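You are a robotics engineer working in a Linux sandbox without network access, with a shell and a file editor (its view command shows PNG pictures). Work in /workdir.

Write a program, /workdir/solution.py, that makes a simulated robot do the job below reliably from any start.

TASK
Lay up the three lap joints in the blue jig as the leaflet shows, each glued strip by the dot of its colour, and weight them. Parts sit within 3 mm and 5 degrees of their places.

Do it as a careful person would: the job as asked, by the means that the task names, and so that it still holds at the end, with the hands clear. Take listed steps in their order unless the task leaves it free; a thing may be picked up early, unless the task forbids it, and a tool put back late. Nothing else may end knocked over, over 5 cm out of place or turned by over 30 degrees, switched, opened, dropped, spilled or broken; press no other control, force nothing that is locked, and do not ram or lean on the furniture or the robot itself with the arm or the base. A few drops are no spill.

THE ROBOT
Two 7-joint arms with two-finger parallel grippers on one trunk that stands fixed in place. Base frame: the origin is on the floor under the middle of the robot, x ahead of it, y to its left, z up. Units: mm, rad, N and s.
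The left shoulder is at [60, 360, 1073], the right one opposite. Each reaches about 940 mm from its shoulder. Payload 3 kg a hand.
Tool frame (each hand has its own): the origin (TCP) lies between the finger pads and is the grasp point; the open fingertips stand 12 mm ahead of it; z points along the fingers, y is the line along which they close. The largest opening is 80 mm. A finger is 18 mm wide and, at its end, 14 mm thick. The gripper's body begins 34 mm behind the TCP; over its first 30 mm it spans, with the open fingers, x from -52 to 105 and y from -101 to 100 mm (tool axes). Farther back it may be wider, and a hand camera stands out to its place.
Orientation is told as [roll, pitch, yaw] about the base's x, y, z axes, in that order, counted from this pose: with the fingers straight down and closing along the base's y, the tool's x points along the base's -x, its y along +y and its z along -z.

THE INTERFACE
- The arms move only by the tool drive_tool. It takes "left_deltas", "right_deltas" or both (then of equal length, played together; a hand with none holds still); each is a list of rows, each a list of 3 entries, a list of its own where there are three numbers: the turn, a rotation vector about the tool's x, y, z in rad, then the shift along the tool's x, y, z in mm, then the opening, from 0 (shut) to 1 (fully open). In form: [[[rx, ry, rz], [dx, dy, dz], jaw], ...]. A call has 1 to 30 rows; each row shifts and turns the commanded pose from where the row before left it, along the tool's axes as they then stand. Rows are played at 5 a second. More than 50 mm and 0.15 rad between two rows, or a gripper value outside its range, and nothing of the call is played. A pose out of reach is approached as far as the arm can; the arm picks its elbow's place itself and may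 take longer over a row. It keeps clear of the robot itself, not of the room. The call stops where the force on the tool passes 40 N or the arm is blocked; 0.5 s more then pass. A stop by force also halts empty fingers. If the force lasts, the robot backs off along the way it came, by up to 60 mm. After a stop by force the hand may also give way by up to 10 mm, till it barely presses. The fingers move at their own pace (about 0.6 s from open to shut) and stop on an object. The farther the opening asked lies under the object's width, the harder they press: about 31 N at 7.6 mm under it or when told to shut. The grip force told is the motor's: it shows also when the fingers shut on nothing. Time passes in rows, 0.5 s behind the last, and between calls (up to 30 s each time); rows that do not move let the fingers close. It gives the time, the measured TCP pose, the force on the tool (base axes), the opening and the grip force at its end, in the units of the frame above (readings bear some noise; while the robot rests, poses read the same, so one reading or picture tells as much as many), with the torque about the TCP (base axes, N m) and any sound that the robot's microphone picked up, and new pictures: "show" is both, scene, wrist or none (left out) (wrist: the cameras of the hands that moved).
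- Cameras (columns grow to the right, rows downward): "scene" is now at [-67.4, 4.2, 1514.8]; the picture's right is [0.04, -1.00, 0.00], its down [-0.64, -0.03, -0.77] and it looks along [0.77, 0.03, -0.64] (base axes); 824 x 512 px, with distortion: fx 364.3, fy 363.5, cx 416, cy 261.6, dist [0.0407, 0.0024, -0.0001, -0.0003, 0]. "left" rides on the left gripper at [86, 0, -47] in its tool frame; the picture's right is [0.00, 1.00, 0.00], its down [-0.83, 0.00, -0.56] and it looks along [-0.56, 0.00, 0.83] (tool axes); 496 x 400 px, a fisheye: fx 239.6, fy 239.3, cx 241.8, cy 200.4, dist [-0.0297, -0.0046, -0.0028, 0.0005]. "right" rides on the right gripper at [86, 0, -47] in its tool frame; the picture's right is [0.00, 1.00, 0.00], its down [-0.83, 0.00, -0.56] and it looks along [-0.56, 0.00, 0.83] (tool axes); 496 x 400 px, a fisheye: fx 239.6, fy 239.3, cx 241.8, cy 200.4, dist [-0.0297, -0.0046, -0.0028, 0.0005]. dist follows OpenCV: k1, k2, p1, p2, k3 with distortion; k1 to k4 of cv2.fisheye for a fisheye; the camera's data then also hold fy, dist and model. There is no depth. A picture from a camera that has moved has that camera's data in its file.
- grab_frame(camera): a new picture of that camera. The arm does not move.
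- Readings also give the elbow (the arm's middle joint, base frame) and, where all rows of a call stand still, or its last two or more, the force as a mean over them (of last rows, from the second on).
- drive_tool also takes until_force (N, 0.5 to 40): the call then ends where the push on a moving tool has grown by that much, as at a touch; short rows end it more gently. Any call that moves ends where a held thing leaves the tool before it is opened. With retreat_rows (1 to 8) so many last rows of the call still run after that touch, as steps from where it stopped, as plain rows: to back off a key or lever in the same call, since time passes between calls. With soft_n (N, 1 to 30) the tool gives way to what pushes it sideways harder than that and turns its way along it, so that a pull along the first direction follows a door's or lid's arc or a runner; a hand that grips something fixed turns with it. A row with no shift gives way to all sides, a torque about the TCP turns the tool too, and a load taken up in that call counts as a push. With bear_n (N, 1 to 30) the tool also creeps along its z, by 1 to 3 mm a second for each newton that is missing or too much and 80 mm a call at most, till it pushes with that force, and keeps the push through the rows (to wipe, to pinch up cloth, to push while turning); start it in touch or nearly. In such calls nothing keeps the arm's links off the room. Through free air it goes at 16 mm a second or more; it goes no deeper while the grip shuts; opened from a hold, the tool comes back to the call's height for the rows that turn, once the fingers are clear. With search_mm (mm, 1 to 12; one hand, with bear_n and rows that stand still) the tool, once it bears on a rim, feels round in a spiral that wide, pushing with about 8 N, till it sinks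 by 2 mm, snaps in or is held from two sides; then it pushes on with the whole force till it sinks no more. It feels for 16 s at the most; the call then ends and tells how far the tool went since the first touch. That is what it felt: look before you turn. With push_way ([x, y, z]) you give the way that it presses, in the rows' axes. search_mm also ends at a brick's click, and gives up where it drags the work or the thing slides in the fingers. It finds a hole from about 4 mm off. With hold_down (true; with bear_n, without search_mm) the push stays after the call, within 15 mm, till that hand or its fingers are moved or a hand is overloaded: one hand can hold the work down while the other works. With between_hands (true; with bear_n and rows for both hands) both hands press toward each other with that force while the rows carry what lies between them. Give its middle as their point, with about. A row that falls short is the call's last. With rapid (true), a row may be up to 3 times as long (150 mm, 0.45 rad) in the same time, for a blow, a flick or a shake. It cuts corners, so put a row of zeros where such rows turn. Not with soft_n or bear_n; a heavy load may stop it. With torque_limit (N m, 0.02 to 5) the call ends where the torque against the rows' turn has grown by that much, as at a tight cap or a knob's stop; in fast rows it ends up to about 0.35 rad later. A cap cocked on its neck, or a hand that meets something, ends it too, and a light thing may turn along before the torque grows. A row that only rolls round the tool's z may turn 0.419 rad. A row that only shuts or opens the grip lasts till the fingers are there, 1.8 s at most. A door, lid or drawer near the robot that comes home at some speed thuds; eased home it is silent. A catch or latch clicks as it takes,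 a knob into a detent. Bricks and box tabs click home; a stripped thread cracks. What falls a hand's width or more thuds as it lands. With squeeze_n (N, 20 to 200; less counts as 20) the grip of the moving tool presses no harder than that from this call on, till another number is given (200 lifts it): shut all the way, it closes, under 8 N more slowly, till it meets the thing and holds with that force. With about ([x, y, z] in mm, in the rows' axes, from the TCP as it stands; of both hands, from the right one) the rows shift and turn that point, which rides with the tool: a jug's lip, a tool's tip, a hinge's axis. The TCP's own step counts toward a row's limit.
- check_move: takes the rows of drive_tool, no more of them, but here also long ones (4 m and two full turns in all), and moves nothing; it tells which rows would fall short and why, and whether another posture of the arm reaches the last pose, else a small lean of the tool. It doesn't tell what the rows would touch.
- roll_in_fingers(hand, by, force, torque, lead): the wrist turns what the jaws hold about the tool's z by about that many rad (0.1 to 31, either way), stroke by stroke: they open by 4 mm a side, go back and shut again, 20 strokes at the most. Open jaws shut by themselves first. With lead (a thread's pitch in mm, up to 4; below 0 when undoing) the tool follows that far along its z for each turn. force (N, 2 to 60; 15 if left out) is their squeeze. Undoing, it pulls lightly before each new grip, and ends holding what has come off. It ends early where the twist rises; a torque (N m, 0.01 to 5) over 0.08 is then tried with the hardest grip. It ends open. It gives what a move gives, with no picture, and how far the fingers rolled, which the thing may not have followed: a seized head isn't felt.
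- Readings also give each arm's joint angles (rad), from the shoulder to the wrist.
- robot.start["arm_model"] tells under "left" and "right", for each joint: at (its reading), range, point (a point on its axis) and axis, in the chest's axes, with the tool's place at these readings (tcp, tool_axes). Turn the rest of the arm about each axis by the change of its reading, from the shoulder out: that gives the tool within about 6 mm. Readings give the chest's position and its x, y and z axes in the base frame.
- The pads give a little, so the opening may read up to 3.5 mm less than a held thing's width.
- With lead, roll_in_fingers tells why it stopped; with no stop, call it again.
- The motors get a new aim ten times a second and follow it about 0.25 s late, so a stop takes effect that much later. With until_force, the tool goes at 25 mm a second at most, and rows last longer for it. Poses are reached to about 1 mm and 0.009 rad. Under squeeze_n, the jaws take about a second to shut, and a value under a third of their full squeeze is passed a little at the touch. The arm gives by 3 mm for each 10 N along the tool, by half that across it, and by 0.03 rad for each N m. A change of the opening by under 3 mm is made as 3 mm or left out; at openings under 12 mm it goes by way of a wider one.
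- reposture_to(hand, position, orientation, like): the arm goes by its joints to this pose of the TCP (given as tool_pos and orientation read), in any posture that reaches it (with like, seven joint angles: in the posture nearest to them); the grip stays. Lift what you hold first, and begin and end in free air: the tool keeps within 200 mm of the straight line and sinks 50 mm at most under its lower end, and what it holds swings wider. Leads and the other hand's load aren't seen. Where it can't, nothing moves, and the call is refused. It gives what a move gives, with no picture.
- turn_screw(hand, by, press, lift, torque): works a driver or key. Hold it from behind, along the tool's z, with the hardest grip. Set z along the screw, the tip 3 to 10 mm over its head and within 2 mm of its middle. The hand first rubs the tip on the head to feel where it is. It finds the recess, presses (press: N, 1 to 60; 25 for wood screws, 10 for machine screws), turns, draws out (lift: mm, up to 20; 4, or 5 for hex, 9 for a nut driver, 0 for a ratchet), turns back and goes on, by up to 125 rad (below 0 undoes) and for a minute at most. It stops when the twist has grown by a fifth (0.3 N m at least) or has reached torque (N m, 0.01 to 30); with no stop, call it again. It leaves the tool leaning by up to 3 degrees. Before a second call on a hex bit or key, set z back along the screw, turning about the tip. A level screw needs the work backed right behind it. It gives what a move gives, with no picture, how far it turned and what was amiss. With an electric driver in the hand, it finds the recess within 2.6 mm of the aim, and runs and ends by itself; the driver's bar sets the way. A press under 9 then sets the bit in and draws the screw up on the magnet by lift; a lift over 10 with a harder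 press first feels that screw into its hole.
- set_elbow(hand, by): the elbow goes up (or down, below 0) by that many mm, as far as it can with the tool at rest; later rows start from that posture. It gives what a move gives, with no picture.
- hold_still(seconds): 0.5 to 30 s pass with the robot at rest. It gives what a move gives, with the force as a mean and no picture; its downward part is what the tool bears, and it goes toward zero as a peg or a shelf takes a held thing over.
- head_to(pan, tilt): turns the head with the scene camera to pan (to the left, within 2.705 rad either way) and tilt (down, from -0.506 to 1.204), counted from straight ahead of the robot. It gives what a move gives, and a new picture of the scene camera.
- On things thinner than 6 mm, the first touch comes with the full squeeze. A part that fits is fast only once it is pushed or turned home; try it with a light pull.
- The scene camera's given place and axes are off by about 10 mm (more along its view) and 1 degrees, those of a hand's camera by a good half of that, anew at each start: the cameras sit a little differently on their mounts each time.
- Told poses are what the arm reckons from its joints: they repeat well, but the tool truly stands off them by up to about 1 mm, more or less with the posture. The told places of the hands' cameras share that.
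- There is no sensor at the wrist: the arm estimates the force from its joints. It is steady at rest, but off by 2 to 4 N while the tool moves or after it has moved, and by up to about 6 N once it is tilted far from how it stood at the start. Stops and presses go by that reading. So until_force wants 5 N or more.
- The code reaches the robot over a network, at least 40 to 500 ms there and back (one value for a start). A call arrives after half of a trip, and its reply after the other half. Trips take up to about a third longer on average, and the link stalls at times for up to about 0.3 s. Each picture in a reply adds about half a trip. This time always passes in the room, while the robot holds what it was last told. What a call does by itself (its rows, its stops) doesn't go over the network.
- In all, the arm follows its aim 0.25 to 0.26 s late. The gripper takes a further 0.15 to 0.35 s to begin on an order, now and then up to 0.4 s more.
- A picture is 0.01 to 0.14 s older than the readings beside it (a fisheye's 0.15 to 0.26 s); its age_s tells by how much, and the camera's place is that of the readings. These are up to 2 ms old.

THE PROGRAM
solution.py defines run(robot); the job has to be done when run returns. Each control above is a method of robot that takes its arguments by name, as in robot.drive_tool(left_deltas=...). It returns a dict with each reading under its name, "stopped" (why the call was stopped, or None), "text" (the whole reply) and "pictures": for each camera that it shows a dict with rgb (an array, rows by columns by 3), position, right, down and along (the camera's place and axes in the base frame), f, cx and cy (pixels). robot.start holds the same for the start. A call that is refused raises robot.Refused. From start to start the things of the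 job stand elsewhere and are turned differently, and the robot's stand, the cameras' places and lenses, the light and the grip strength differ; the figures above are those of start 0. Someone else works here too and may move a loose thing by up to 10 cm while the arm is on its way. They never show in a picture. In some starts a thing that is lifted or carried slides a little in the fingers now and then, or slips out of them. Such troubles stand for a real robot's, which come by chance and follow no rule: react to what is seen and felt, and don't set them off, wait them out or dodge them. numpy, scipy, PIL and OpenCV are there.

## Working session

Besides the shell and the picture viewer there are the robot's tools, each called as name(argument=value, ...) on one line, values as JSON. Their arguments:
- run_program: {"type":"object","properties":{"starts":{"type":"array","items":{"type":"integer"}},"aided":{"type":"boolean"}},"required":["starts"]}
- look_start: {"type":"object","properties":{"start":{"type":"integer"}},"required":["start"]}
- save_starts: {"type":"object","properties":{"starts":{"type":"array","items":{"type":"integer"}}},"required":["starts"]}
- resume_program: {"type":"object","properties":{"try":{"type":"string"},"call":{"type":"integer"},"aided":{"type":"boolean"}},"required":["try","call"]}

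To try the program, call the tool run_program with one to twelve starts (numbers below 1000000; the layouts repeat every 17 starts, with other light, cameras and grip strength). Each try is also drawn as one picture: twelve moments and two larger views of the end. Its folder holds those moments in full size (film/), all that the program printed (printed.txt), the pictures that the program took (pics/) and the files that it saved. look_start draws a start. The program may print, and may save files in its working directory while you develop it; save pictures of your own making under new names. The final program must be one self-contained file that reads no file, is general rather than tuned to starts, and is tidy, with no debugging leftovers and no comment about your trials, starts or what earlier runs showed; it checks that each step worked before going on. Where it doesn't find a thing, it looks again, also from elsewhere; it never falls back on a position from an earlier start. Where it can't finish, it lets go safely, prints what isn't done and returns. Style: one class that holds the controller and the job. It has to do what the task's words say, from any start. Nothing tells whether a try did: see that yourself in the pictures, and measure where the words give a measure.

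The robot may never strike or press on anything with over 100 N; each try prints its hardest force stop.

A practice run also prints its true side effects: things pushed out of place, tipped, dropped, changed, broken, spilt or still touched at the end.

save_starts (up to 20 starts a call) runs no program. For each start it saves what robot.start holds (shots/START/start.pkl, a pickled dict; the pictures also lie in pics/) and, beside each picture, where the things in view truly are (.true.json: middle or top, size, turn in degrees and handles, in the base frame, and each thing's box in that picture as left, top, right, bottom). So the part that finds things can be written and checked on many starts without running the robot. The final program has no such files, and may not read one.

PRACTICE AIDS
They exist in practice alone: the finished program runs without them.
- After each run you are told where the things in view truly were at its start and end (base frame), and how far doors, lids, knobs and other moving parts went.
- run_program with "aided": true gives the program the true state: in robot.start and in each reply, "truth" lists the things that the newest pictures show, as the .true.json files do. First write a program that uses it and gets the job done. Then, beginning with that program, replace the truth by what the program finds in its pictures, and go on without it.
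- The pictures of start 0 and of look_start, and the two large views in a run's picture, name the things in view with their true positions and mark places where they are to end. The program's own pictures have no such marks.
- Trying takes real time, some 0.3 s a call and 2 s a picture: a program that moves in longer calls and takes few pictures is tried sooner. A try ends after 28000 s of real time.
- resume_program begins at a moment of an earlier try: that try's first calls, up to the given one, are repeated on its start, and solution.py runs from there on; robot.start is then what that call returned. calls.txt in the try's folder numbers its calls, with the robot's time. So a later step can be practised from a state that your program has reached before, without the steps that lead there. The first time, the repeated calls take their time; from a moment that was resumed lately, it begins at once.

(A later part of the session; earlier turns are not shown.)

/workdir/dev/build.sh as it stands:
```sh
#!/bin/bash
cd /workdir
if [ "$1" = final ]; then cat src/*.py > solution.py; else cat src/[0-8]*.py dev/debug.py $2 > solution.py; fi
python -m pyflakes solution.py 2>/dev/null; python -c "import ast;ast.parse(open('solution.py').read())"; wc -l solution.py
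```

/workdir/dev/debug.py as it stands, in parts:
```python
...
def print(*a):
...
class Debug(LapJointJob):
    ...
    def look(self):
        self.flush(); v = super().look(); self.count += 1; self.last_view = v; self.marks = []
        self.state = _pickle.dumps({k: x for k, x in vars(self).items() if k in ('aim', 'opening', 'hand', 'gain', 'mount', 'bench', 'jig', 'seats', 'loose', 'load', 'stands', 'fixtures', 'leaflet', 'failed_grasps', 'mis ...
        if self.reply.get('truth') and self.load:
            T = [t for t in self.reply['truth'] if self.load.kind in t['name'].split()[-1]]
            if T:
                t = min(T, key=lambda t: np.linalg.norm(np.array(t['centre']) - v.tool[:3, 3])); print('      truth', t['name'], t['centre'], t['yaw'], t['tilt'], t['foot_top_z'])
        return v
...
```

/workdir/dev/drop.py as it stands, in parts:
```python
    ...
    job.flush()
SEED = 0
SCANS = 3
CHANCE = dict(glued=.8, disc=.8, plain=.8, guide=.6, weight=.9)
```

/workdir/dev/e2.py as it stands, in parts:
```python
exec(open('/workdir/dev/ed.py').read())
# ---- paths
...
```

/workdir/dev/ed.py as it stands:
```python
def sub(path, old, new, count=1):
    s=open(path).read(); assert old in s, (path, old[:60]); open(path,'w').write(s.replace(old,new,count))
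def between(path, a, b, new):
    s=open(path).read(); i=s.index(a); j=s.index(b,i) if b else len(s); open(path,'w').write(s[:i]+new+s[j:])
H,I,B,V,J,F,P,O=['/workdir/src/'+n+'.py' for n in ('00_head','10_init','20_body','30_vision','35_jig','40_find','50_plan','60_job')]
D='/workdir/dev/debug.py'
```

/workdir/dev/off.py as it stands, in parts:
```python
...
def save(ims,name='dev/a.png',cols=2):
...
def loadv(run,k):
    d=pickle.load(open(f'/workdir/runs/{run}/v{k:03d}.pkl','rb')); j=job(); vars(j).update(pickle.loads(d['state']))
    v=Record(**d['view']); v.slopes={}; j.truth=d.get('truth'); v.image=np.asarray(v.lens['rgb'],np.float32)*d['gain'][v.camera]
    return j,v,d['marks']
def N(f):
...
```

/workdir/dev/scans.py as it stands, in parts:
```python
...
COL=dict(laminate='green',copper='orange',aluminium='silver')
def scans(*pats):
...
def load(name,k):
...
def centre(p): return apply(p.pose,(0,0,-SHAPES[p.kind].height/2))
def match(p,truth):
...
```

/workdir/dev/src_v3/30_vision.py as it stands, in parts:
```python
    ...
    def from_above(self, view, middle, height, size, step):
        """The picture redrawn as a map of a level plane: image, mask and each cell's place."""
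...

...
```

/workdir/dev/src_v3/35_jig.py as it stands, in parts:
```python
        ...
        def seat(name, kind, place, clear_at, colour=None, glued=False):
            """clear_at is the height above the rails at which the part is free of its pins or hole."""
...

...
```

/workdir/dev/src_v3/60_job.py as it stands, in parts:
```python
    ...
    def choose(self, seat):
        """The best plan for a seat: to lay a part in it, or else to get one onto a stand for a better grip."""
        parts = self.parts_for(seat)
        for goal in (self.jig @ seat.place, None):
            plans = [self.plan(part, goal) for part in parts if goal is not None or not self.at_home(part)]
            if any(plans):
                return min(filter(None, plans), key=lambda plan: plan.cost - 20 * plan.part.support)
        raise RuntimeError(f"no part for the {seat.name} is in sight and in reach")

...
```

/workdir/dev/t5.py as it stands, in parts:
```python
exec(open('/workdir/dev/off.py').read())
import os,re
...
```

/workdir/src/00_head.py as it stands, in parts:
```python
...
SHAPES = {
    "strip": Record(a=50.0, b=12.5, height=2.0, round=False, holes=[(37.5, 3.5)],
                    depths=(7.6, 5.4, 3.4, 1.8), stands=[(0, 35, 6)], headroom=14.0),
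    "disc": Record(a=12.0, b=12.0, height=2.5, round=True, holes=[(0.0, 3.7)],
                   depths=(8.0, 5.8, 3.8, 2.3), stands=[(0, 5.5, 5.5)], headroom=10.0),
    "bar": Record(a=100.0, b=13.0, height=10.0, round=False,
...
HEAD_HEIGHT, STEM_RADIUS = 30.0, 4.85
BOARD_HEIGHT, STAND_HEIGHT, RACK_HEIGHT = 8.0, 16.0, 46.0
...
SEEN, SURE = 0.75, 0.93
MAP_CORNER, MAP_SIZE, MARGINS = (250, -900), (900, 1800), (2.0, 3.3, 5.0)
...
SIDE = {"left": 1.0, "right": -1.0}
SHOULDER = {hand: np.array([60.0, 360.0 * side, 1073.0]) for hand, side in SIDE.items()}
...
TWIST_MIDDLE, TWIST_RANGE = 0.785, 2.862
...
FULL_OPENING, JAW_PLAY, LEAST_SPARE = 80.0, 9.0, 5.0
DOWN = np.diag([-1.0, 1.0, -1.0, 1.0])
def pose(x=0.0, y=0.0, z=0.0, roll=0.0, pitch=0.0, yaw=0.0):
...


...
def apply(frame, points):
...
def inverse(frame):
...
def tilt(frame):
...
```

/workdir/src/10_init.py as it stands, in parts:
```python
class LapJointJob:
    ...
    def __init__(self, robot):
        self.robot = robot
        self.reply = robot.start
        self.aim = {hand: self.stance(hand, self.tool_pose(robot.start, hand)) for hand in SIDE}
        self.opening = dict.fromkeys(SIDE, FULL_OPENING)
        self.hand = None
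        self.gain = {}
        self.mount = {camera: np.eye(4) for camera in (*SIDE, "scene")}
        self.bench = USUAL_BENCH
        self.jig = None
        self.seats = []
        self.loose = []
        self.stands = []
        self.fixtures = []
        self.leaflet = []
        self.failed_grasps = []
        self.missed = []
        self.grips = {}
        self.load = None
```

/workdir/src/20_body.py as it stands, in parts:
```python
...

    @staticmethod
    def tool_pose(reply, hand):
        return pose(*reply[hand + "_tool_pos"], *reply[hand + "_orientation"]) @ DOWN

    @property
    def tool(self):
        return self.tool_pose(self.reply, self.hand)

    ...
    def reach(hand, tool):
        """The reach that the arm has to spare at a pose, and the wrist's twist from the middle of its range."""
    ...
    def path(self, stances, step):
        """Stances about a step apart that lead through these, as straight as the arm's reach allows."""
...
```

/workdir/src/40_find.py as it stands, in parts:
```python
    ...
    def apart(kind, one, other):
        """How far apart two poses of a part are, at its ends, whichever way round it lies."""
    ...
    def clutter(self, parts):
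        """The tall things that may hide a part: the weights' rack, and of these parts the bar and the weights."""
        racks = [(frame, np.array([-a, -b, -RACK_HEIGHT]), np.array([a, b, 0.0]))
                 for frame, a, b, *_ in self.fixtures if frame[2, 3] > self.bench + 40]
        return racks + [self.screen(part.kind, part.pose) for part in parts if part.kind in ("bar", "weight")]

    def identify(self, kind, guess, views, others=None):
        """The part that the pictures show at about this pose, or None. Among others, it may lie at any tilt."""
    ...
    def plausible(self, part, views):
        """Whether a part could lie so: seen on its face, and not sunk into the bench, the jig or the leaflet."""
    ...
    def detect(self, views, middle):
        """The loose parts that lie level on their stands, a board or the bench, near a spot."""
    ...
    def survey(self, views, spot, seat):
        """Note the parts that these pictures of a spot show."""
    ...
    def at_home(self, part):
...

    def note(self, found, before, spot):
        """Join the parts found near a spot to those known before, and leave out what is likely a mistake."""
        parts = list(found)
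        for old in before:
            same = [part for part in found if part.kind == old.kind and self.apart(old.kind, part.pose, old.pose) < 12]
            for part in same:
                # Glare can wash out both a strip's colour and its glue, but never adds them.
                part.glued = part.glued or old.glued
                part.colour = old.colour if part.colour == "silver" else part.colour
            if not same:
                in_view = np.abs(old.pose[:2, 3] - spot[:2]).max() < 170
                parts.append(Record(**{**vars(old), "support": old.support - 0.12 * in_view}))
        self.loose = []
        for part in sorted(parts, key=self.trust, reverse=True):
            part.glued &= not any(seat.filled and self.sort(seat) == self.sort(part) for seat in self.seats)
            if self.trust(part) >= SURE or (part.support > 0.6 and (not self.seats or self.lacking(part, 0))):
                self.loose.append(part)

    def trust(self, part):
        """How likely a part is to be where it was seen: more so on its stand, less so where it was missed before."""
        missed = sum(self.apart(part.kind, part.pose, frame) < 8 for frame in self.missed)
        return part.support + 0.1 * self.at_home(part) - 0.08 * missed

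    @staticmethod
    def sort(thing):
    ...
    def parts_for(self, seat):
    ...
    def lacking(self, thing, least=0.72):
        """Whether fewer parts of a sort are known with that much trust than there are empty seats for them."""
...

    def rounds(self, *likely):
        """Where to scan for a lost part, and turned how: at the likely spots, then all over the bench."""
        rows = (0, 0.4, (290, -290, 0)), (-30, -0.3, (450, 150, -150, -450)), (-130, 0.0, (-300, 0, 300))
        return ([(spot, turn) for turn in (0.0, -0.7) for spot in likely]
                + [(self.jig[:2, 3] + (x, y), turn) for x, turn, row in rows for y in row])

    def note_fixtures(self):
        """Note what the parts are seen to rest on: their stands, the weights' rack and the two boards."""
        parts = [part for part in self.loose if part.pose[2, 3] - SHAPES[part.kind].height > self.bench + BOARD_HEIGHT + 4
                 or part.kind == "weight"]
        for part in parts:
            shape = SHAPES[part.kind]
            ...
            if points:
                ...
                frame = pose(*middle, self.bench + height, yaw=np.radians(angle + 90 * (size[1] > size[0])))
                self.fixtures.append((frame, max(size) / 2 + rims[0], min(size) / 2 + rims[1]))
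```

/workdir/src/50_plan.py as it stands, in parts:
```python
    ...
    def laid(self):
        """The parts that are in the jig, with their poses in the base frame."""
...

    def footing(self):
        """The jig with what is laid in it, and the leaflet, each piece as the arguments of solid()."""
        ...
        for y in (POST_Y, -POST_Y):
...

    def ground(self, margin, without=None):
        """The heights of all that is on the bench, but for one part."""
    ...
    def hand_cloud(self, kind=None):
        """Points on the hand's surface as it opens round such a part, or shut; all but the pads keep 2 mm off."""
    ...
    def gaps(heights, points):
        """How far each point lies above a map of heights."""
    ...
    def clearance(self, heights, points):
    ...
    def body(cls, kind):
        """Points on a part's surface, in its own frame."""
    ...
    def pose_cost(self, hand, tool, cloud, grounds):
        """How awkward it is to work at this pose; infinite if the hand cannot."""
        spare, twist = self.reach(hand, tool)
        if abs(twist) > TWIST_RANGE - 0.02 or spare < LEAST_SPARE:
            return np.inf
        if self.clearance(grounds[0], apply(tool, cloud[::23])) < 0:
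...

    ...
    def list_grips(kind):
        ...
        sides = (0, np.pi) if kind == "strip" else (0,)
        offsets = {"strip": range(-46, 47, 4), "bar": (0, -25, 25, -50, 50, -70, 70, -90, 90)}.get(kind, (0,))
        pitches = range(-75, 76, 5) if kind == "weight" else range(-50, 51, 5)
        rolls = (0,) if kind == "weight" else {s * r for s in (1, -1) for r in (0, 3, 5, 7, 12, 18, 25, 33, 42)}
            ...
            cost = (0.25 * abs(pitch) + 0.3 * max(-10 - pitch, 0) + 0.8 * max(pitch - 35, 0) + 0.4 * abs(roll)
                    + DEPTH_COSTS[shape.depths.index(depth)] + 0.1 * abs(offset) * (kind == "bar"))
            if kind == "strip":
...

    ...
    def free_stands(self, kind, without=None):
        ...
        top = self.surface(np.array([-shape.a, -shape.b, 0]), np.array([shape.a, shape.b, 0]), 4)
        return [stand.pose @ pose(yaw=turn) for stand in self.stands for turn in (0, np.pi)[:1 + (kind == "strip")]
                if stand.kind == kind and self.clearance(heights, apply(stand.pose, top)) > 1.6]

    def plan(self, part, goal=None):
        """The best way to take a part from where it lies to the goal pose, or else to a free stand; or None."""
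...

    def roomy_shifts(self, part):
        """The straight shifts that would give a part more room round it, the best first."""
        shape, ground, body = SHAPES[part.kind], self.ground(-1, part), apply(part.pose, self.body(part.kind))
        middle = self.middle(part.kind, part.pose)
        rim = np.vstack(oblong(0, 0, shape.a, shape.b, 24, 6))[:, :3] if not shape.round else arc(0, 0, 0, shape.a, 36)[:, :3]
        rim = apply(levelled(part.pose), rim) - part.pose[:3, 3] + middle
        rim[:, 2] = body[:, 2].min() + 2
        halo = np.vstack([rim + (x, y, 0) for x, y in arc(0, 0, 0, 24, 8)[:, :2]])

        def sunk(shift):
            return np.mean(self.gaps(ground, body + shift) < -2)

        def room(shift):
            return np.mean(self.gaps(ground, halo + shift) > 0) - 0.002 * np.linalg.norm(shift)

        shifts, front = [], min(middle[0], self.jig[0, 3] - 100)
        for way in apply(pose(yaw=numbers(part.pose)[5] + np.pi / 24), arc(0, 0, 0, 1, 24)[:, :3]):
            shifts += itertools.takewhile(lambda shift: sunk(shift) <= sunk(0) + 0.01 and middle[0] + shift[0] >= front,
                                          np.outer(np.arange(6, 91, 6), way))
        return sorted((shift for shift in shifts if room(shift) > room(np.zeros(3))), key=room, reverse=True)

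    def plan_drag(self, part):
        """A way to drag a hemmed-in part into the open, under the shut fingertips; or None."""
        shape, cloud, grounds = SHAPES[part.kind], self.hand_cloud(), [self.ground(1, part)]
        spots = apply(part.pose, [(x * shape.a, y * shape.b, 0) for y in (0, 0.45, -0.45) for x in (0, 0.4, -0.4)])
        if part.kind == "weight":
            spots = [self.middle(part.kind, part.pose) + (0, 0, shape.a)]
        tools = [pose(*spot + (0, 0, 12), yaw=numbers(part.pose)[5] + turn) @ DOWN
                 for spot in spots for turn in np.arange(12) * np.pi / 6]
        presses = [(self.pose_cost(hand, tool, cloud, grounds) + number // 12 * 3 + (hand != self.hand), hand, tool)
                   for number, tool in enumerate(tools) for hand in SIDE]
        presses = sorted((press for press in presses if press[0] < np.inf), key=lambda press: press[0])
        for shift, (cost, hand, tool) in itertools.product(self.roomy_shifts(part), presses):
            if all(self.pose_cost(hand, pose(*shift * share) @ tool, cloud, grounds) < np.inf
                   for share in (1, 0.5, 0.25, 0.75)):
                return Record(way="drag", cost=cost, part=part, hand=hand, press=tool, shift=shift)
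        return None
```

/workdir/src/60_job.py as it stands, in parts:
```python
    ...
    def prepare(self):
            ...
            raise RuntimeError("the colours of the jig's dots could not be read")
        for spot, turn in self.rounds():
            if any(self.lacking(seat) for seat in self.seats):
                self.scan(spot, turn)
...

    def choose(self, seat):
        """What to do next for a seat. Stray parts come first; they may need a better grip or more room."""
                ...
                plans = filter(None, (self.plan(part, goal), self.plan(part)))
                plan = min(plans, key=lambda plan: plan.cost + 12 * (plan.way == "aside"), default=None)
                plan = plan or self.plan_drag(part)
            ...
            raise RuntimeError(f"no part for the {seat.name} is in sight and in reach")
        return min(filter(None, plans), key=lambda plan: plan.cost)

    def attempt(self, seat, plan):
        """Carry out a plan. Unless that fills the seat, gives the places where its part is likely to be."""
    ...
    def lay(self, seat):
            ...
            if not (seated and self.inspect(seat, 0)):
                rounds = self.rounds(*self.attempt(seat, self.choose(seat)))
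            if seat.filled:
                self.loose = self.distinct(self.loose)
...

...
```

```bash
cd /workdir; cat > dev/e3.py <<'E'
exec(open('/workdir/dev/ed.py').read())
between(F,'    def note(self','    def trust','''    def note(self, found, before, spot):
        """Join the parts found near a spot to those known before, which count for less if they were not seen."""
        parts = list(found)
        for old in before:
            same = [part for part in found if part.kind == old.kind and self.apart(old.kind, part.pose, old.pose) < 12]
            for part in same:
                # Glare can wash out both a strip's colour and its glue, but never adds them.
                part.glued = part.glued or old.glued
                part.colour = old.colour if part.colour == "silver" else part.colour
            if not same:
                in_view = np.abs(old.pose[:2, 3] - spot[:2]).max() < 170
                parts.append(Record(**{**vars(old), "support": old.support - 0.12 * in_view}))
        self.keep(parts)

    def keep(self, parts):
        """Take these as the loose parts, but for doubtful ones beyond the number that the job has."""
        self.loose = []
        for part in sorted(parts, key=self.trust, reverse=True):
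            part.glued &= not any(seat.filled and self.sort(seat) == self.sort(part) for seat in self.seats)
            if self.trust(part) >= SURE or (part.support > 0.6 and (not self.seats or self.lacking(part, 0))):
                self.loose.append(part)

''')
between(F,'    def rounds(self','    def note_fixtures','''    def rounds(self):
        """Where to scan for a lost part, all over the bench, and with the hand turned how."""
        rows = (0, 0.4, (290, -290, 0)), (-30, -0.3, (450, 150, -150, -450)), (-130, 0.0, (-300, 0, 300))
        return [(self.jig[:2, 3] + (x, y), turn) for x, turn, row in rows for y in row]

''')
sub(O,'''                rounds = self.rounds(*self.attempt(seat, self.choose(seat)))
''','''                spots = self.attempt(seat, self.choose(seat))
                rounds[:0] = [(spot, turn) for turn in (0.0, -0.7) for spot in spots]
''')
sub(O,'''        for spot, turn in self.rounds():
''','''        self.keep(self.loose)
        for spot, turn in self.rounds():
''')
sub(O,'''        return min(filter(None, plans), key=lambda plan: plan.cost)''','''        return min(filter(None, plans), key=lambda plan: plan.cost - 20 * plan.part.support)''')
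E
python dev/e3.py; cat > dev/t21.py <<'E'
from scans import *
from multiprocessing import Pool
cv2.setNumThreads(1)
def work(s):
    name,k,spot,lay=s; j,views,truth=load(name,k); seat=[x for x in j.seats if x.name==lay][0]
    j.loose=[p for p in j.loose if j.at_home(p)]
    t0=time.process_time(); j.survey(views,spot,seat); dt=time.process_time()-t0
    homes=[(q.kind,centre(q)) for q in j.stands+j.laid()]
    want=[t for t in truth if t.kind==seat.kind and (seat.kind!='strip' or (COL[t.name.split()[1]]==seat.colour and ('glued' in t.name)==seat.glued)) and not any(k_==t.kind and np.linalg.norm(c-t.at)<4 for k_,c in homes)]
    out=f'{name} v{k} {lay[:18]} {dt:.0f}s'; ok=True
    for t in want:
        m=[p for p in j.loose if match(p,[t])]
        off=np.abs(t.at[:2]-spot).max()
        if m:
            p=m[0]; pl=[j.plan(p,j.jig@seat.place),j.plan(p)]; d=None if any(pl) else j.plan_drag(p)
            out+=f' | seen {p.support:.2f} tilt {np.degrees(tilt(p.pose)):.0f}/{t.tilt} err {np.round(centre(p)-t.at,1)}'+('' if j.sort(p)==j.sort(seat) else f' AS {j.sort(p)}')+' plans '+' '.join('%.0f'%q.cost if q else '-' for q in pl)+('' if any(pl) else f' DRAG {d and d.shift.round()}')
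        else: out+=f' | UNSEEN off {off:.0f} jig {apply(inverse(j.jig),t.at).round()} tilt {t.tilt}'
    for p in j.loose:
        if not j.at_home(p) and not match(p,truth): out+=f' | false {p.kind} {p.support:.2f}'
    return out
if __name__=='__main__':
    S=scans(*(sys.argv[1:] or ('015','016'))); S=[s for s in S if not (s[0]=='015_start1' and s[1]>23) and not (s[0]=='015_start7' and 70<s[1]<90)]; print(len(S))
    with Pool(2) as p:
        for o in p.imap(work,S): print(o,flush=True)
E
timeout 575 python dev/t21.py 016 2>&1 | cut -c1-220
```

```text
38
016_start0 v17 glued green strip 13s | seen 0.94 tilt 7/173 err [-0.1  0.4  0.5] AS ('strip', 'green', np.False_) plans - 37
016_start0 v20 glued green strip 13s | seen 0.93 tilt 8/173 err [-0.5  1.4  1.2] AS ('strip', 'green', np.False_) plans - 66
016_start0 v23 glued green strip 15s | seen 0.95 tilt 7/173 err [-0.3  0.6  0.9] AS ('strip', 'green', np.False_) plans - 30
016_start0 v28 glued orange strip 9s | seen 0.98 tilt 0/0 err [0.1 0.5 0.4] plans 10 5
016_start0 v39 glued silver strip 9s | seen 0.95 tilt 0/0 err [-0.4  0.4  0. ] plans - 19
016_start0 v45 glued silver strip 8s
016_start0 v63 disc of the orange 8s | seen 1.00 tilt 0/0 err [-0.5  0.1  0.7] plans 33 33
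016_start0 v74 disc of the silver 12s | seen 0.88 tilt 28/30 err [-1.   0.2 -0.1] plans 15 11
016_start0 v88 plain green strip 9s | UNSEEN off 51 jig [-146.   -9.  -11.] tilt 4
016_start0 v99 plain orange strip 9s | seen 1.00 tilt 0/0 err [-0.   0.5  0.4] plans 41 17
016_start0 v110 plain silver strip 8s | seen 0.95 tilt 0/0 err [-0.7  0.   0.9] plans 9 5
016_start0 v122 guide bar 49s | seen 0.88 tilt 2/0 err [-0.4  0.5  0.8] plans 2 1
016_start0 v133 weight on the gree 7s
016_start0 v147 weight on the oran 34s | seen 0.84 tilt 87/90 err [-0.9 -0.1 -0.6] plans - - DRAG [-0. -6.  0.]
016_start1 v25 glued green strip 8s | seen 0.97 tilt 0/0 err [-0.2  0.1  0.4] plans 44 30
016_start1 v28 glued green strip 8s | seen 0.96 tilt 0/0 err [-1.   0.6  1.2] plans 20 9
016_start1 v31 glued green strip 8s | seen 0.98 tilt 0/0 err [-0.1  0.3  0.4] plans 33 12
016_start1 v34 glued orange strip 8s
016_start1 v55 disc of the green  8s | seen 0.94 tilt 0/0 err [ 0.4 -0.3  0.4] plans - - DRAG None
016_start1 v66 disc of the orange 8s | seen 0.94 tilt 0/0 err [-0.1 -0.4  0.7] plans - - DRAG [-6.  2.  0.]
016_start1 v83 weight on the gree 27s | seen 0.78 tilt 106/108 err [ 1.2 -0.2 -0.6] plans - - DRAG [ -2. -12.   0.]
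016_start1 v98 weight on the oran 24s | seen 0.77 tilt 1/0 err [-0.2 -0.8  0.6] plans 0 0 | UNSEEN off 134 jig [-1. 50. 33.] tilt 0 | seen 0.82 tilt 107/108 err [ 0.7 -1.1  0.2] plans - - DRAG [-3. -5.  0.]
016_start6 v17 glued green strip 8s | seen 1.00 tilt 5/4 err [-0.1 -1.1 -0.3] plans 5 2
016_start6 v24 glued green strip 8s
016_start6 v36 glued orange strip 9s | seen 0.98 tilt 0/0 err [-0.7 -1.  -0.1] plans 39 40
016_start6 v41 glued orange strip 9s | seen 0.99 tilt 0/0 err [-0.5 -0.8 -0.5] plans 39 40
016_start6 v46 glued orange strip 9s | seen 0.95 tilt 0/0 err [-0.2 -0.5 -0.5] plans 39 40
016_start6 v53 glued silver strip 9s | seen 0.98 tilt 0/0 err [-0.4 -0.4  0. ] plans 14 5
016_start6 v72 disc of the silver 9s | seen 0.95 tilt 0/0 err [-0.1 -0.1 -0.2] plans 33 33 | seen 0.96 tilt 0/0 err [ 0.3 -0.6 -0.2] plans - - DRAG [-12.  -1.   0.]
016_start6 v84 plain silver strip 32s | UNSEEN off 346 jig [-316.   81.  -10.] tilt 20
016_start6 v89 guide bar 49s | seen 0.89 tilt 5/6 err [-0.4 -0.1  0.1] plans 2 2
016_start6 v101 weight on the gree 22s | seen 0.78 tilt 89/90 err [ 0.3 -0.9 -1.3] plans 29 29
016_start6 v113 weight on the oran 19s | UNSEEN off 135 jig [ 93. 147.  -8.] tilt 90 | seen 0.82 tilt 90/90 err [ 0.5 -0.8 -1.2] plans 30 30
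016_start6 v116 weight on the oran 20s | UNSEEN off 163 jig [ 93. 147.  -8.] tilt 90 | seen 0.82 tilt 87/90 err [ 0.7 -1.2 -1.2] plans 30 30
016_start6 v119 weight on the oran 17s | seen 0.87 tilt 89/90 err [-1.5  0.3 -1.1] plans - - DRAG None | seen 0.91 tilt 90/90 err [ 0.1 -0.5 -0.8] plans 29 29
016_start6 v124 weight on the silv 20s | UNSEEN off 191 jig [ 93. 147.  -8.] tilt 90 | UNSEEN off 293 jig [195. -59.  -8.] tilt 90 | false weight 0.85
016_start6 v128 weight on the silv 18s | seen 0.85 tilt 90/90 err [ 0.5  0.5 -1.3] plans - - DRAG None | UNSEEN off 225 jig [195. -59.  -8.] tilt 90
016_start6 v133 weight on the silv 19s | UNSEEN off 216 jig [ 93. 147.  -8.] tilt 90 | seen 0.82 tilt 90/90 err [ 0.8 -0.2 -1.3] plans 29 29
```

```bash
cd /workdir; cat > dev/t22.py <<'E'
from scans import *
from multiprocessing import Pool
cv2.setNumThreads(1)
def work(s):
    name,k,spot,lay=s; j,views,truth=load(name,k); seat=[x for x in j.seats if x.name==lay][0]
    j.loose=[p for p in j.loose if j.at_home(p)]; j.survey(views,spot,seat)
    pickle.dump(j.loose,open(f'/tmp/loose_{name}_{k}.pkl','wb'))
def get(name,k):
    s=[s for s in scans(name[:3]) if s[0]==name and s[1]==k][0]
    if not os.path.exists(f'/tmp/loose_{name}_{k}.pkl'): work(s)
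    j,views,truth=load(name,k); j.loose=pickle.load(open(f'/tmp/loose_{name}_{k}.pkl','rb'))
    return j,views,truth,[x for x in j.seats if x.name==s[3]][0]
def show(j,views,p,extra=()):
    c=p.pose[:3,3]; G=j.ground(0,p); i,k=np.rint(c[:2]-MAP_CORNER).astype(int)
    g=G[k-100:k+100,i-100:i+100]; im=cv2.applyColorMap(np.clip((g-j.bench)*5,0,255).astype(np.uint8),cv2.COLORMAP_VIRIDIS)[...,::-1]
    im=cv2.resize(im,None,fx=2,fy=2,interpolation=cv2.INTER_NEAREST)
    top,_,_=j.from_above(views[0],c[:2],c[2],200,0.5); top=np.clip(top,0,255).astype(np.uint8)
    for pts,col in [(apply(p.pose,j.body(p.kind)),(255,0,0))]+list(extra):
        for q in pts: cv2.circle(im,tuple(np.rint((q[:2]-c[:2]+100)*2).astype(int)),1,col,-1)
    return [im,top]
if __name__=='__main__':
    ims=[]
    for a in sys.argv[1:]:
        name,k=a.split(':'); j,views,truth,seat=get(name,int(k))
        for p in j.parts_for(seat):
            if not j.at_home(p) and not (j.plan(p,j.jig@seat.place) or j.plan(p)):
                d=j.plan_drag(p); S=j.roomy_shifts(p); print(a,len(S),np.round(S[:3]).tolist(),d and d.shift.round())
                ims+=show(j,views,p,[(apply(pose(*d.shift)@p.pose,j.body(p.kind)),(255,255,255))] if d else [])
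    save(ims,cols=4)
E
python dev/t22.py 016_start1:55 016_start1:66 016_start6:72 016_start6:119 016_start0:147 016_start1:83
```

```text
016_start1:55 0 [] None
016_start1:66 1 [[-6.0, 2.0, 0.0]] [-6.  2.  0.]
016_start6:72 42 [[6.0, -1.0, 0.0], [6.0, 0.0, 0.0], [6.0, 2.0, 0.0]] [-12.  -1.   0.]
016_start6:119 41 [[-6.0, -0.0, 0.0], [-6.0, 1.0, 0.0], [-6.0, -2.0, 0.0]] None
016_start0:147 2 [[-0.0, -6.0, 0.0], [1.0, -6.0, 0.0]] [-0. -6.  0.]
016_start1:83 5 [[-2.0, -12.0, 0.0], [-2.0, -6.0, 0.0], [-1.0, -6.0, 0.0]] [ -2. -12.   0.]
```

View /workdir/dev/a.png

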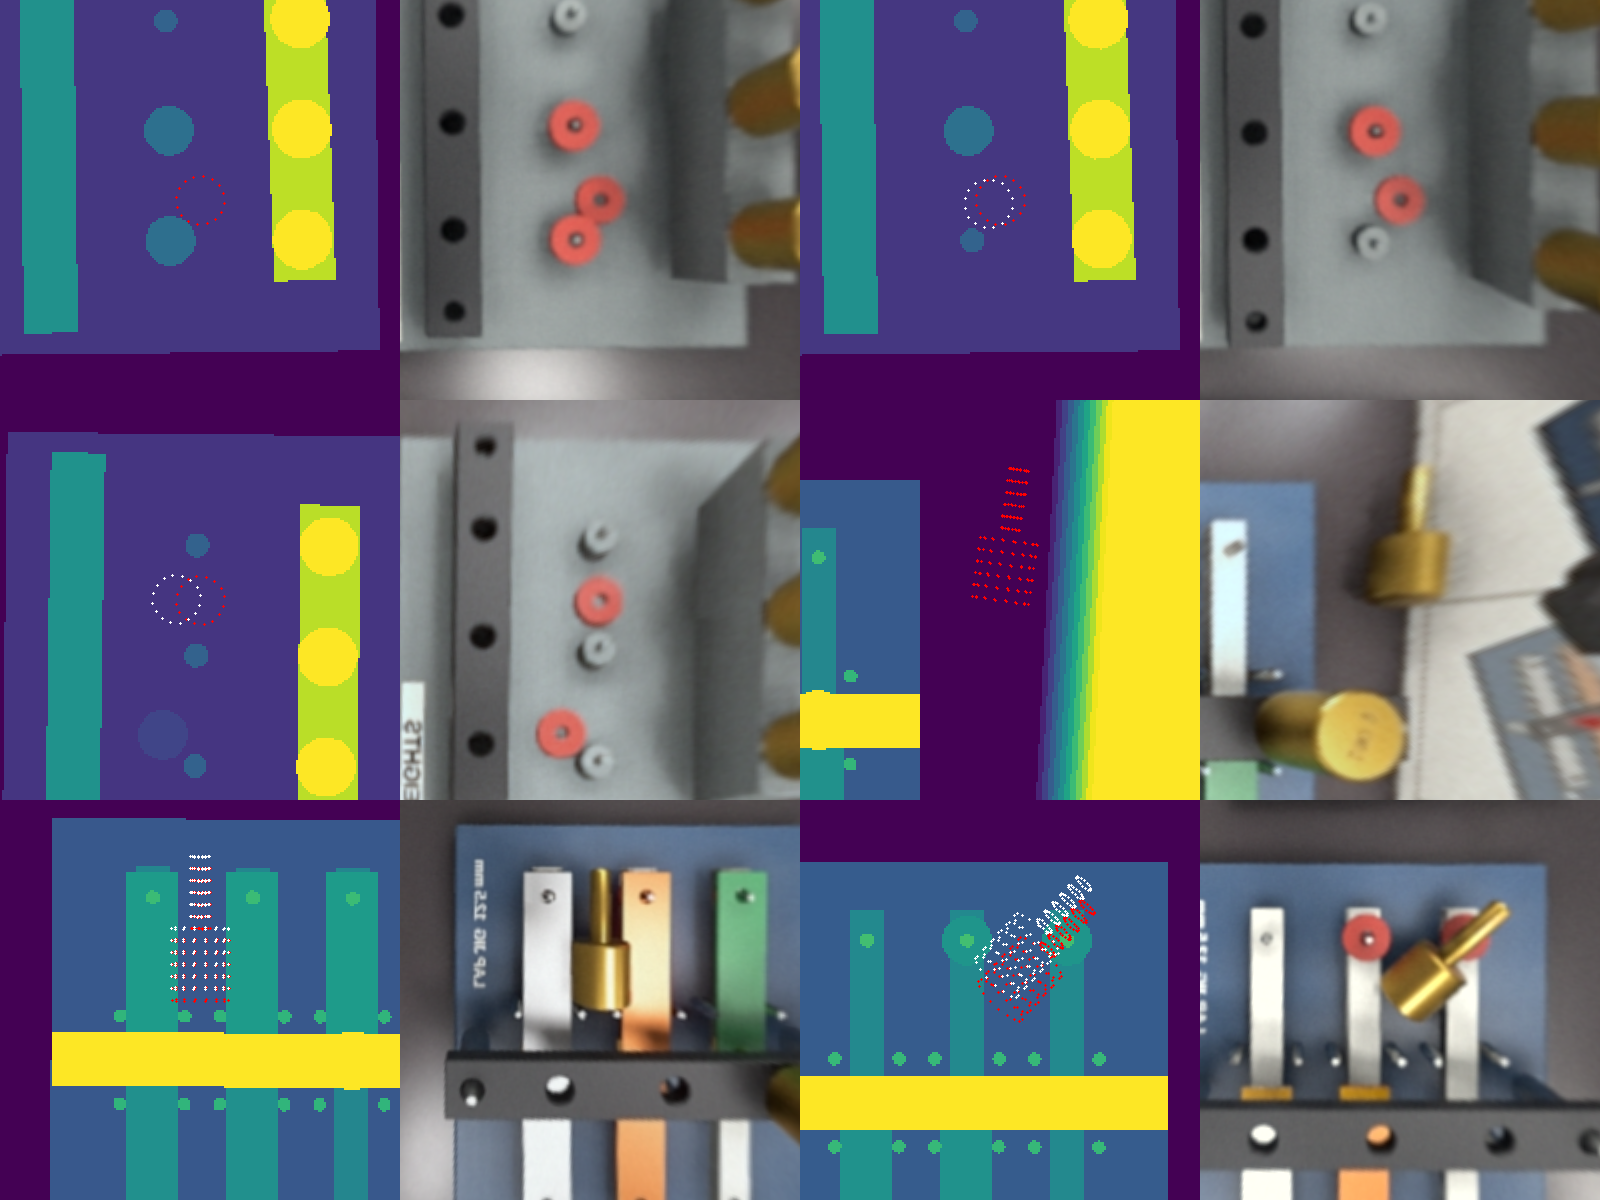

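```bash
cd /workdir; cat > dev/e4.py <<'E'
exec(open('/workdir/dev/ed.py').read())
between(P,'    def roomy_shifts','',"""    def roomy_shifts(self, part):
        \"\"\"The straight, free shifts after which a hand would have room to take a part from above, the best first.\"\"\"
        shape, cloud, middle = SHAPES[part.kind], self.hand_cloud(part.kind), self.middle(part.kind, part.pose)
        ground, *grounds = (self.ground(margin, part) for margin in (-1, 3.5, 6, 9))
        body = apply(part.pose, self.body(part.kind))
        frame = pose(*middle[:2], body[:, 2].min() + 14, yaw=self.heading(part))
        tools = [frame @ pose(x * shape.a, yaw=turn) @ DOWN
                 for x in ((0,) if shape.round else np.linspace(-0.5, 0.9, 8))
                 for turn in np.arange(0, 2 * np.pi, np.pi / 18 if part.kind == "disc" else np.pi)]
        sunk, front, found = np.mean(self.gaps(ground, body) < -2), min(middle[0], self.jig[0, 3] - 100), []
        for angle in self.heading(part) + np.arange(24) * np.pi / 12:
            for far in range(6, 100, 6):
                shift = far * np.array([np.cos(angle), np.sin(angle), 0])
                if np.mean(self.gaps(ground, body + shift) < -2) > sunk + 0.01 or middle[0] + shift[0] < front:
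                    break
                cost = min(self.pose_cost(hand, pose(*shift) @ tool, cloud, grounds) for hand in SIDE for tool in tools)
                found.append((cost + 0.05 * far, shift))
        return [shift for cost, shift in sorted(found, key=lambda entry: entry[0]) if cost < np.inf]

    def plan_drag(self, part):
        \"\"\"A way to drag a hemmed-in part into the open, under the shut fingertips; or None.\"\"\"
        shape, cloud, grounds = SHAPES[part.kind], self.hand_cloud(), [self.ground(1, part)]
        spots = apply(part.pose, [(x * shape.a, y * shape.b, 0) for y in (0, 0.45, -0.45) for x in (0, 0.4, -0.4)])
        if part.kind == "weight":
            spots = [self.middle(part.kind, part.pose) + (0, 0, shape.a)]
        presses = []
        for (number, spot), hand, turn, pitch in itertools.product(enumerate(spots), SIDE, range(12), (0, -0.3, 0.3)):
            corner = pose(9 * np.sign(pitch), 0, 12)
            tool = pose(*spot, pitch=pitch, yaw=self.heading(part) + turn * np.pi / 6) @ DOWN @ inverse(corner)
            presses.append((self.pose_cost(hand, tool, cloud, grounds) + 2 * number + 30 * abs(pitch), hand, tool))
        presses = sorted((press for press in presses if press[0] < np.inf), key=lambda press: press[0])
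        for shift, (cost, hand, tool) in itertools.product(self.roomy_shifts(part), presses):
            if all(self.pose_cost(hand, pose(*shift * share) @ tool, cloud, grounds) < np.inf
                   for share in (1, 0.5, 0.25, 0.75)):
                return Record(way="drag", cost=cost, part=part, hand=hand, press=tool, shift=shift)
        return None
""")
sub(P,'''    def footing(self):''','''    @staticmethod
    def heading(part):
        """Which way a part's length runs, seen from above."""
        x, y = part.pose[:2, 2 if part.kind == "weight" else 0]
        return np.arctan2(y, x)

    def footing(self):''')
sub(P,'''        if abs(twist) > TWIST_RANGE - 0.02 or spare < LEAST_SPARE:
''','''        if abs(twist) > TWIST_RANGE - 0.02 or spare < LEAST_SPARE or tool[2, 2] > -0.25:
''')
sub(P,'''"bar": (0, -25, 25, -50, 50, -70, 70, -90, 90)}.get(kind, (0,))
        pitches = range(-75, 76, 5) if''','''"bar": (0, -25, 25, -50, 50, -70, 70, -90, 90),
                   "disc": (0,), "weight": (0, -3, 3, -6, 6)}[kind]
        pitches = range(-110, 111, 5) if''')
sub(P,'''0.1 * abs(offset) * (kind == "bar"))''','''{"bar": 0.1, "weight": 2}.get(kind, 0) * abs(offset))''')
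sub(P,'''        return [stand.pose @ pose(yaw=turn) for stand in self.stands for turn in (0, np.pi)[:1 + (kind == "strip")]
                if stand.kind == kind and self.clearance(heights, apply(stand.pose, top)) > 1.6]
''','''        stands = [stand.pose @ pose(yaw=turn) for stand in self.stands for turn in (0, np.pi)[:1 + (kind == "strip")]
                  if stand.kind == kind and self.clearance(heights, apply(stand.pose, top)) > 1.6]
        return stands + self.free_beds(without) * (kind == "weight")

    def free_beds(self, without):
        """The poses in which a weight could lie in the open on a board, with its top toward the nearer arm."""
        heights, body, beds = self.ground(6, without), self.body("weight"), []
        for frame, a, b in self.boards:
            for x, y, z in apply(frame, [(u * (a - 30), v * (b - 30), SHAPES["weight"].a + 0.1)
                                         for u, v in itertools.product(np.linspace(-1, 1, 7), repeat=2)]):
                dx, dy = min((shoulder[:2] - (x, y) for shoulder in SHOULDER.values()), key=np.linalg.norm)
                beds.append(pose(x, y, z, pitch=np.pi / 2, yaw=np.arctan2(dy, dx)) @ pose(z=HEAD_HEIGHT / 2))
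        return [bed for bed in beds if self.clearance(heights, apply(bed, body)) > 0]
''')
sub(F,'''                self.fixtures.append((frame, max(size) / 2 + rims[0], min(size) / 2 + rims[1]))
''','''                self.fixtures.append((frame, max(size) / 2 + rims[0], min(size) / 2 + rims[1]))
                (self.boards if height == BOARD_HEIGHT else self.racks).append(self.fixtures[-1])
''')
sub(F,'''                 for frame, a, b, *_ in self.fixtures if frame[2, 3] > self.bench + 40]''','''                 for frame, a, b in self.racks]''')
sub(I,'''        self.leaflet = []
''','''        self.boards = []
        self.racks = []
        self.leaflet = []
''')
sub(O,'12 * (plan.way == "aside")','20 * (plan.way == "aside")')
sub(D,"'missed')","'missed', 'boards', 'racks')")
sub('/workdir/dev/off.py',"    v=Record(**d['view'])","    j.boards=[f for f in j.fixtures if f[0][2,3]<j.bench+9]; j.racks=[f for f in j.fixtures if f[0][2,3]>j.bench+40]\n    v=Record(**d['view'])")
E
python dev/e4.py; python - <<'E'
import re
s=open('/workdir/dev/t22.py').read()
s=s.replace("""            if not j.at_home(p) and not (j.plan(p,j.jig@seat.place) or j.plan(p)):
                d=j.plan_drag(p); S=j.roomy_shifts(p); print(a,len(S),np.round(S[:3]).tolist(),d and d.shift.round())
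""","""            if j.at_home(p): continue
            t0=time.time(); pl=[j.plan(p,j.jig@seat.place),j.plan(p)]; print(a,[q and (round(q.cost),q.hand,N(q.grip@DOWN)) for q in pl],'%.0fs'%(time.time()-t0))
            if not any(pl):
                t0=time.time(); d=j.plan_drag(p); print('   ',d and (d.shift.round(),d.hand,N(d.press@DOWN)),'%.0fs'%(time.time()-t0))
""").replace("    save(ims,cols=4)","    if ims: save(ims,cols=4)")
open('/workdir/dev/t22.py','w').write(s)
E
timeout 570 python dev/t22.py 016_start1:55 016_start1:66 016_start6:72 016_start6:119 016_start0:147 016_start1:83
```

```text
016_start1:55 [None, None] 6s
    None 0s
016_start1:66 [None, None] 7s
    (array([ 3., 12.,  0.]), 'right', '[751.88 -239.85 852.91 | 0.0 -0.0 179.9]') 0s
016_start6:72 [None, None] 7s
    (array([-29.,  -9.,   0.]), 'right', '[682.55 -388.84 852.03 | 0.0 -0.0 2.5]') 0s
016_start6:72 [(33, 'right', '[0.00 0.00 9.70 | 0.0 -0.0 0.0]'), (33, 'right', '[0.00 0.00 9.70 | 0.0 -0.0 0.0]')] 3s
016_start6:119 [(29, 'right', '[-2.46 0.00 -11.74 | 0.0 -55.0 0.0]'), (29, 'right', '[-2.46 0.00 -11.74 | 0.0 -55.0 0.0]')] 1s
016_start6:119 [None, None] 2s
    None 0s
016_start0:147 [None, (63, 'right', '[-9.00 0.00 -17.00 | 0.0 -90.0 0.0]')] 2s
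016_start1:83 [None, None] 3s
    None 0s
```

```bash
cd /workdir; cat > dev/t23.py <<'E'
from t22 import *
j,views,truth,seat=get('016_start6',119)
p=[p for p in j.parts_for(seat) if not j.at_home(p)][1]; print(N(p.pose),N(j.jig))
S=j.roomy_shifts(p); print(len(S),np.round(S[:3]))
m=j.middle('weight',p.pose)+(0,0,14.5); G=j.ground(1,p); cloud=j.hand_cloud()
for hand in SIDE:
  for turn in range(12):
    print(hand,turn,[(round(j.reach(hand,t)[0]),round(j.clearance(G,apply(t,cloud)))) for t in [pose(*m,pitch=pitch,yaw=j.heading(p)+turn*np.pi/6)@DOWN@inverse(pose(9*np.sign(pitch),0,12)) for pitch in (0,-.3,.3,-.6,.6)]])
j,views,truth=load('016_start0',88); seat=[x for x in j.seats if x.name=='plain green strip'][0]; spot=[s for s in scans('016') if s[0]=='016_start0' and s[1]==88][0][2]
for p in j.detect(views,spot):
    if not j.at_home(p):
        q=j.identify(p.kind,p.pose,views,j.laid()); print(p.kind,p.colour,N(p.pose),p.support,q and (q.support,N(q.pose),j.plausible(q,views)))
print([(t.name,t.at) for t in truth if 'lami' in t.name])
E
python dev/t23.py
```

```text
[850.89 -110.03 844.52 | -48.6 88.3 49.4] [709.58 -50.46 853.28 | 0.0 0.0 -90.0]
0 []
left 0 [(-122, -82), (-172, -98), (-79, -83), (-218, -112), (-52, -97)]
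left 1 [(-122, -67), (-195, -98), (-58, -45), (-260, -123), (-18, -32)]
left 2 [(-122, -63), (-198, -142), (-54, 14), (-267, -191), (-13, -13)]
left 3 [(-122, -68), (-182, -152), (-69, -6), (-237, -206), (-36, -25)]
left 4 [(-122, -53), (-151, -122), (-99, -31), (-179, -171), (-87, -37)]
left 5 [(-122, -77), (-113, -103), (-137, -60), (-111, -123), (-154, -52)]
left 6 [(-122, -82), (-79, -83), (-172, -98), (-52, -97), (-218, -112)]
left 7 [(-122, -67), (-58, -45), (-195, -98), (-18, -81), (-260, -123)]
left 8 [(-122, -7), (-54, -10), (-198, -53), (-13, -47), (-267, -109)]
left 9 [(-122, 16), (-69, -6), (-182, -45), (-36, -25), (-237, -99)]
left 10 [(-122, -32), (-99, -31), (-151, -73), (-87, -37), (-179, -108)]
left 11 [(-122, -77), (-137, -60), (-113, -103), (-154, -52), (-111, -123)]
right 0 [(-20, -82), (-12, -98), (-34, -83), (-12, -112), (-51, -97)]
right 1 [(-20, -67), (-50, -98), (4, -45), (-80, -123), (17, -32)]
right 2 [(-20, -63), (-81, -142), (34, 14), (-136, -191), (67, -13)]
right 3 [(-20, -68), (-96, -152), (48, -6), (-165, -206), (89, -25)]
right 4 [(-20, -53), (-92, -122), (44, -31), (-157, -171), (83, -37)]
right 5 [(-20, -77), (-69, -103), (22, -60), (-115, -123), (48, -52)]
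right 6 [(-20, -82), (-34, -83), (-12, -98), (-51, -97), (-12, -112)]
right 7 [(-20, -67), (4, -45), (-50, -98), (17, -81), (-80, -123)]
right 8 [(-20, -7), (34, -10), (-81, -53), (67, -47), (-136, -109)]
right 9 [(-20, 16), (48, -6), (-96, -45), (89, -25), (-165, -99)]
right 10 [(-20, -32), (44, -31), (-92, -73), (83, -37), (-157, -108)]
right 11 [(-20, -77), (22, -60), (-69, -103), (48, -52), (-115, -123)]
strip green [698.88 195.96 844.13 | 0.0 0.0 -86.3] 0.8075396825396826 (np.float64(0.8892857142857142), '[699.31 197.12 843.35 | -0.5 -5.1 -89.0]', np.True_)
strip silver [811.47 270.48 832.71 | 0.0 0.0 93.7] 0.7519841269841269 None
[('glued laminate strip', array([673., 276., 846.])), ('plain laminate strip', array([699., 197., 843.]))]
```

```bash
cd /workdir; sed -i 's/^SCANS = 3/SCANS = 5/; s/^SEED = 0/SEED = 1/' dev/drop.py; dev/build.sh dev dev/drop.py
```

```text
1622 solution.py
```

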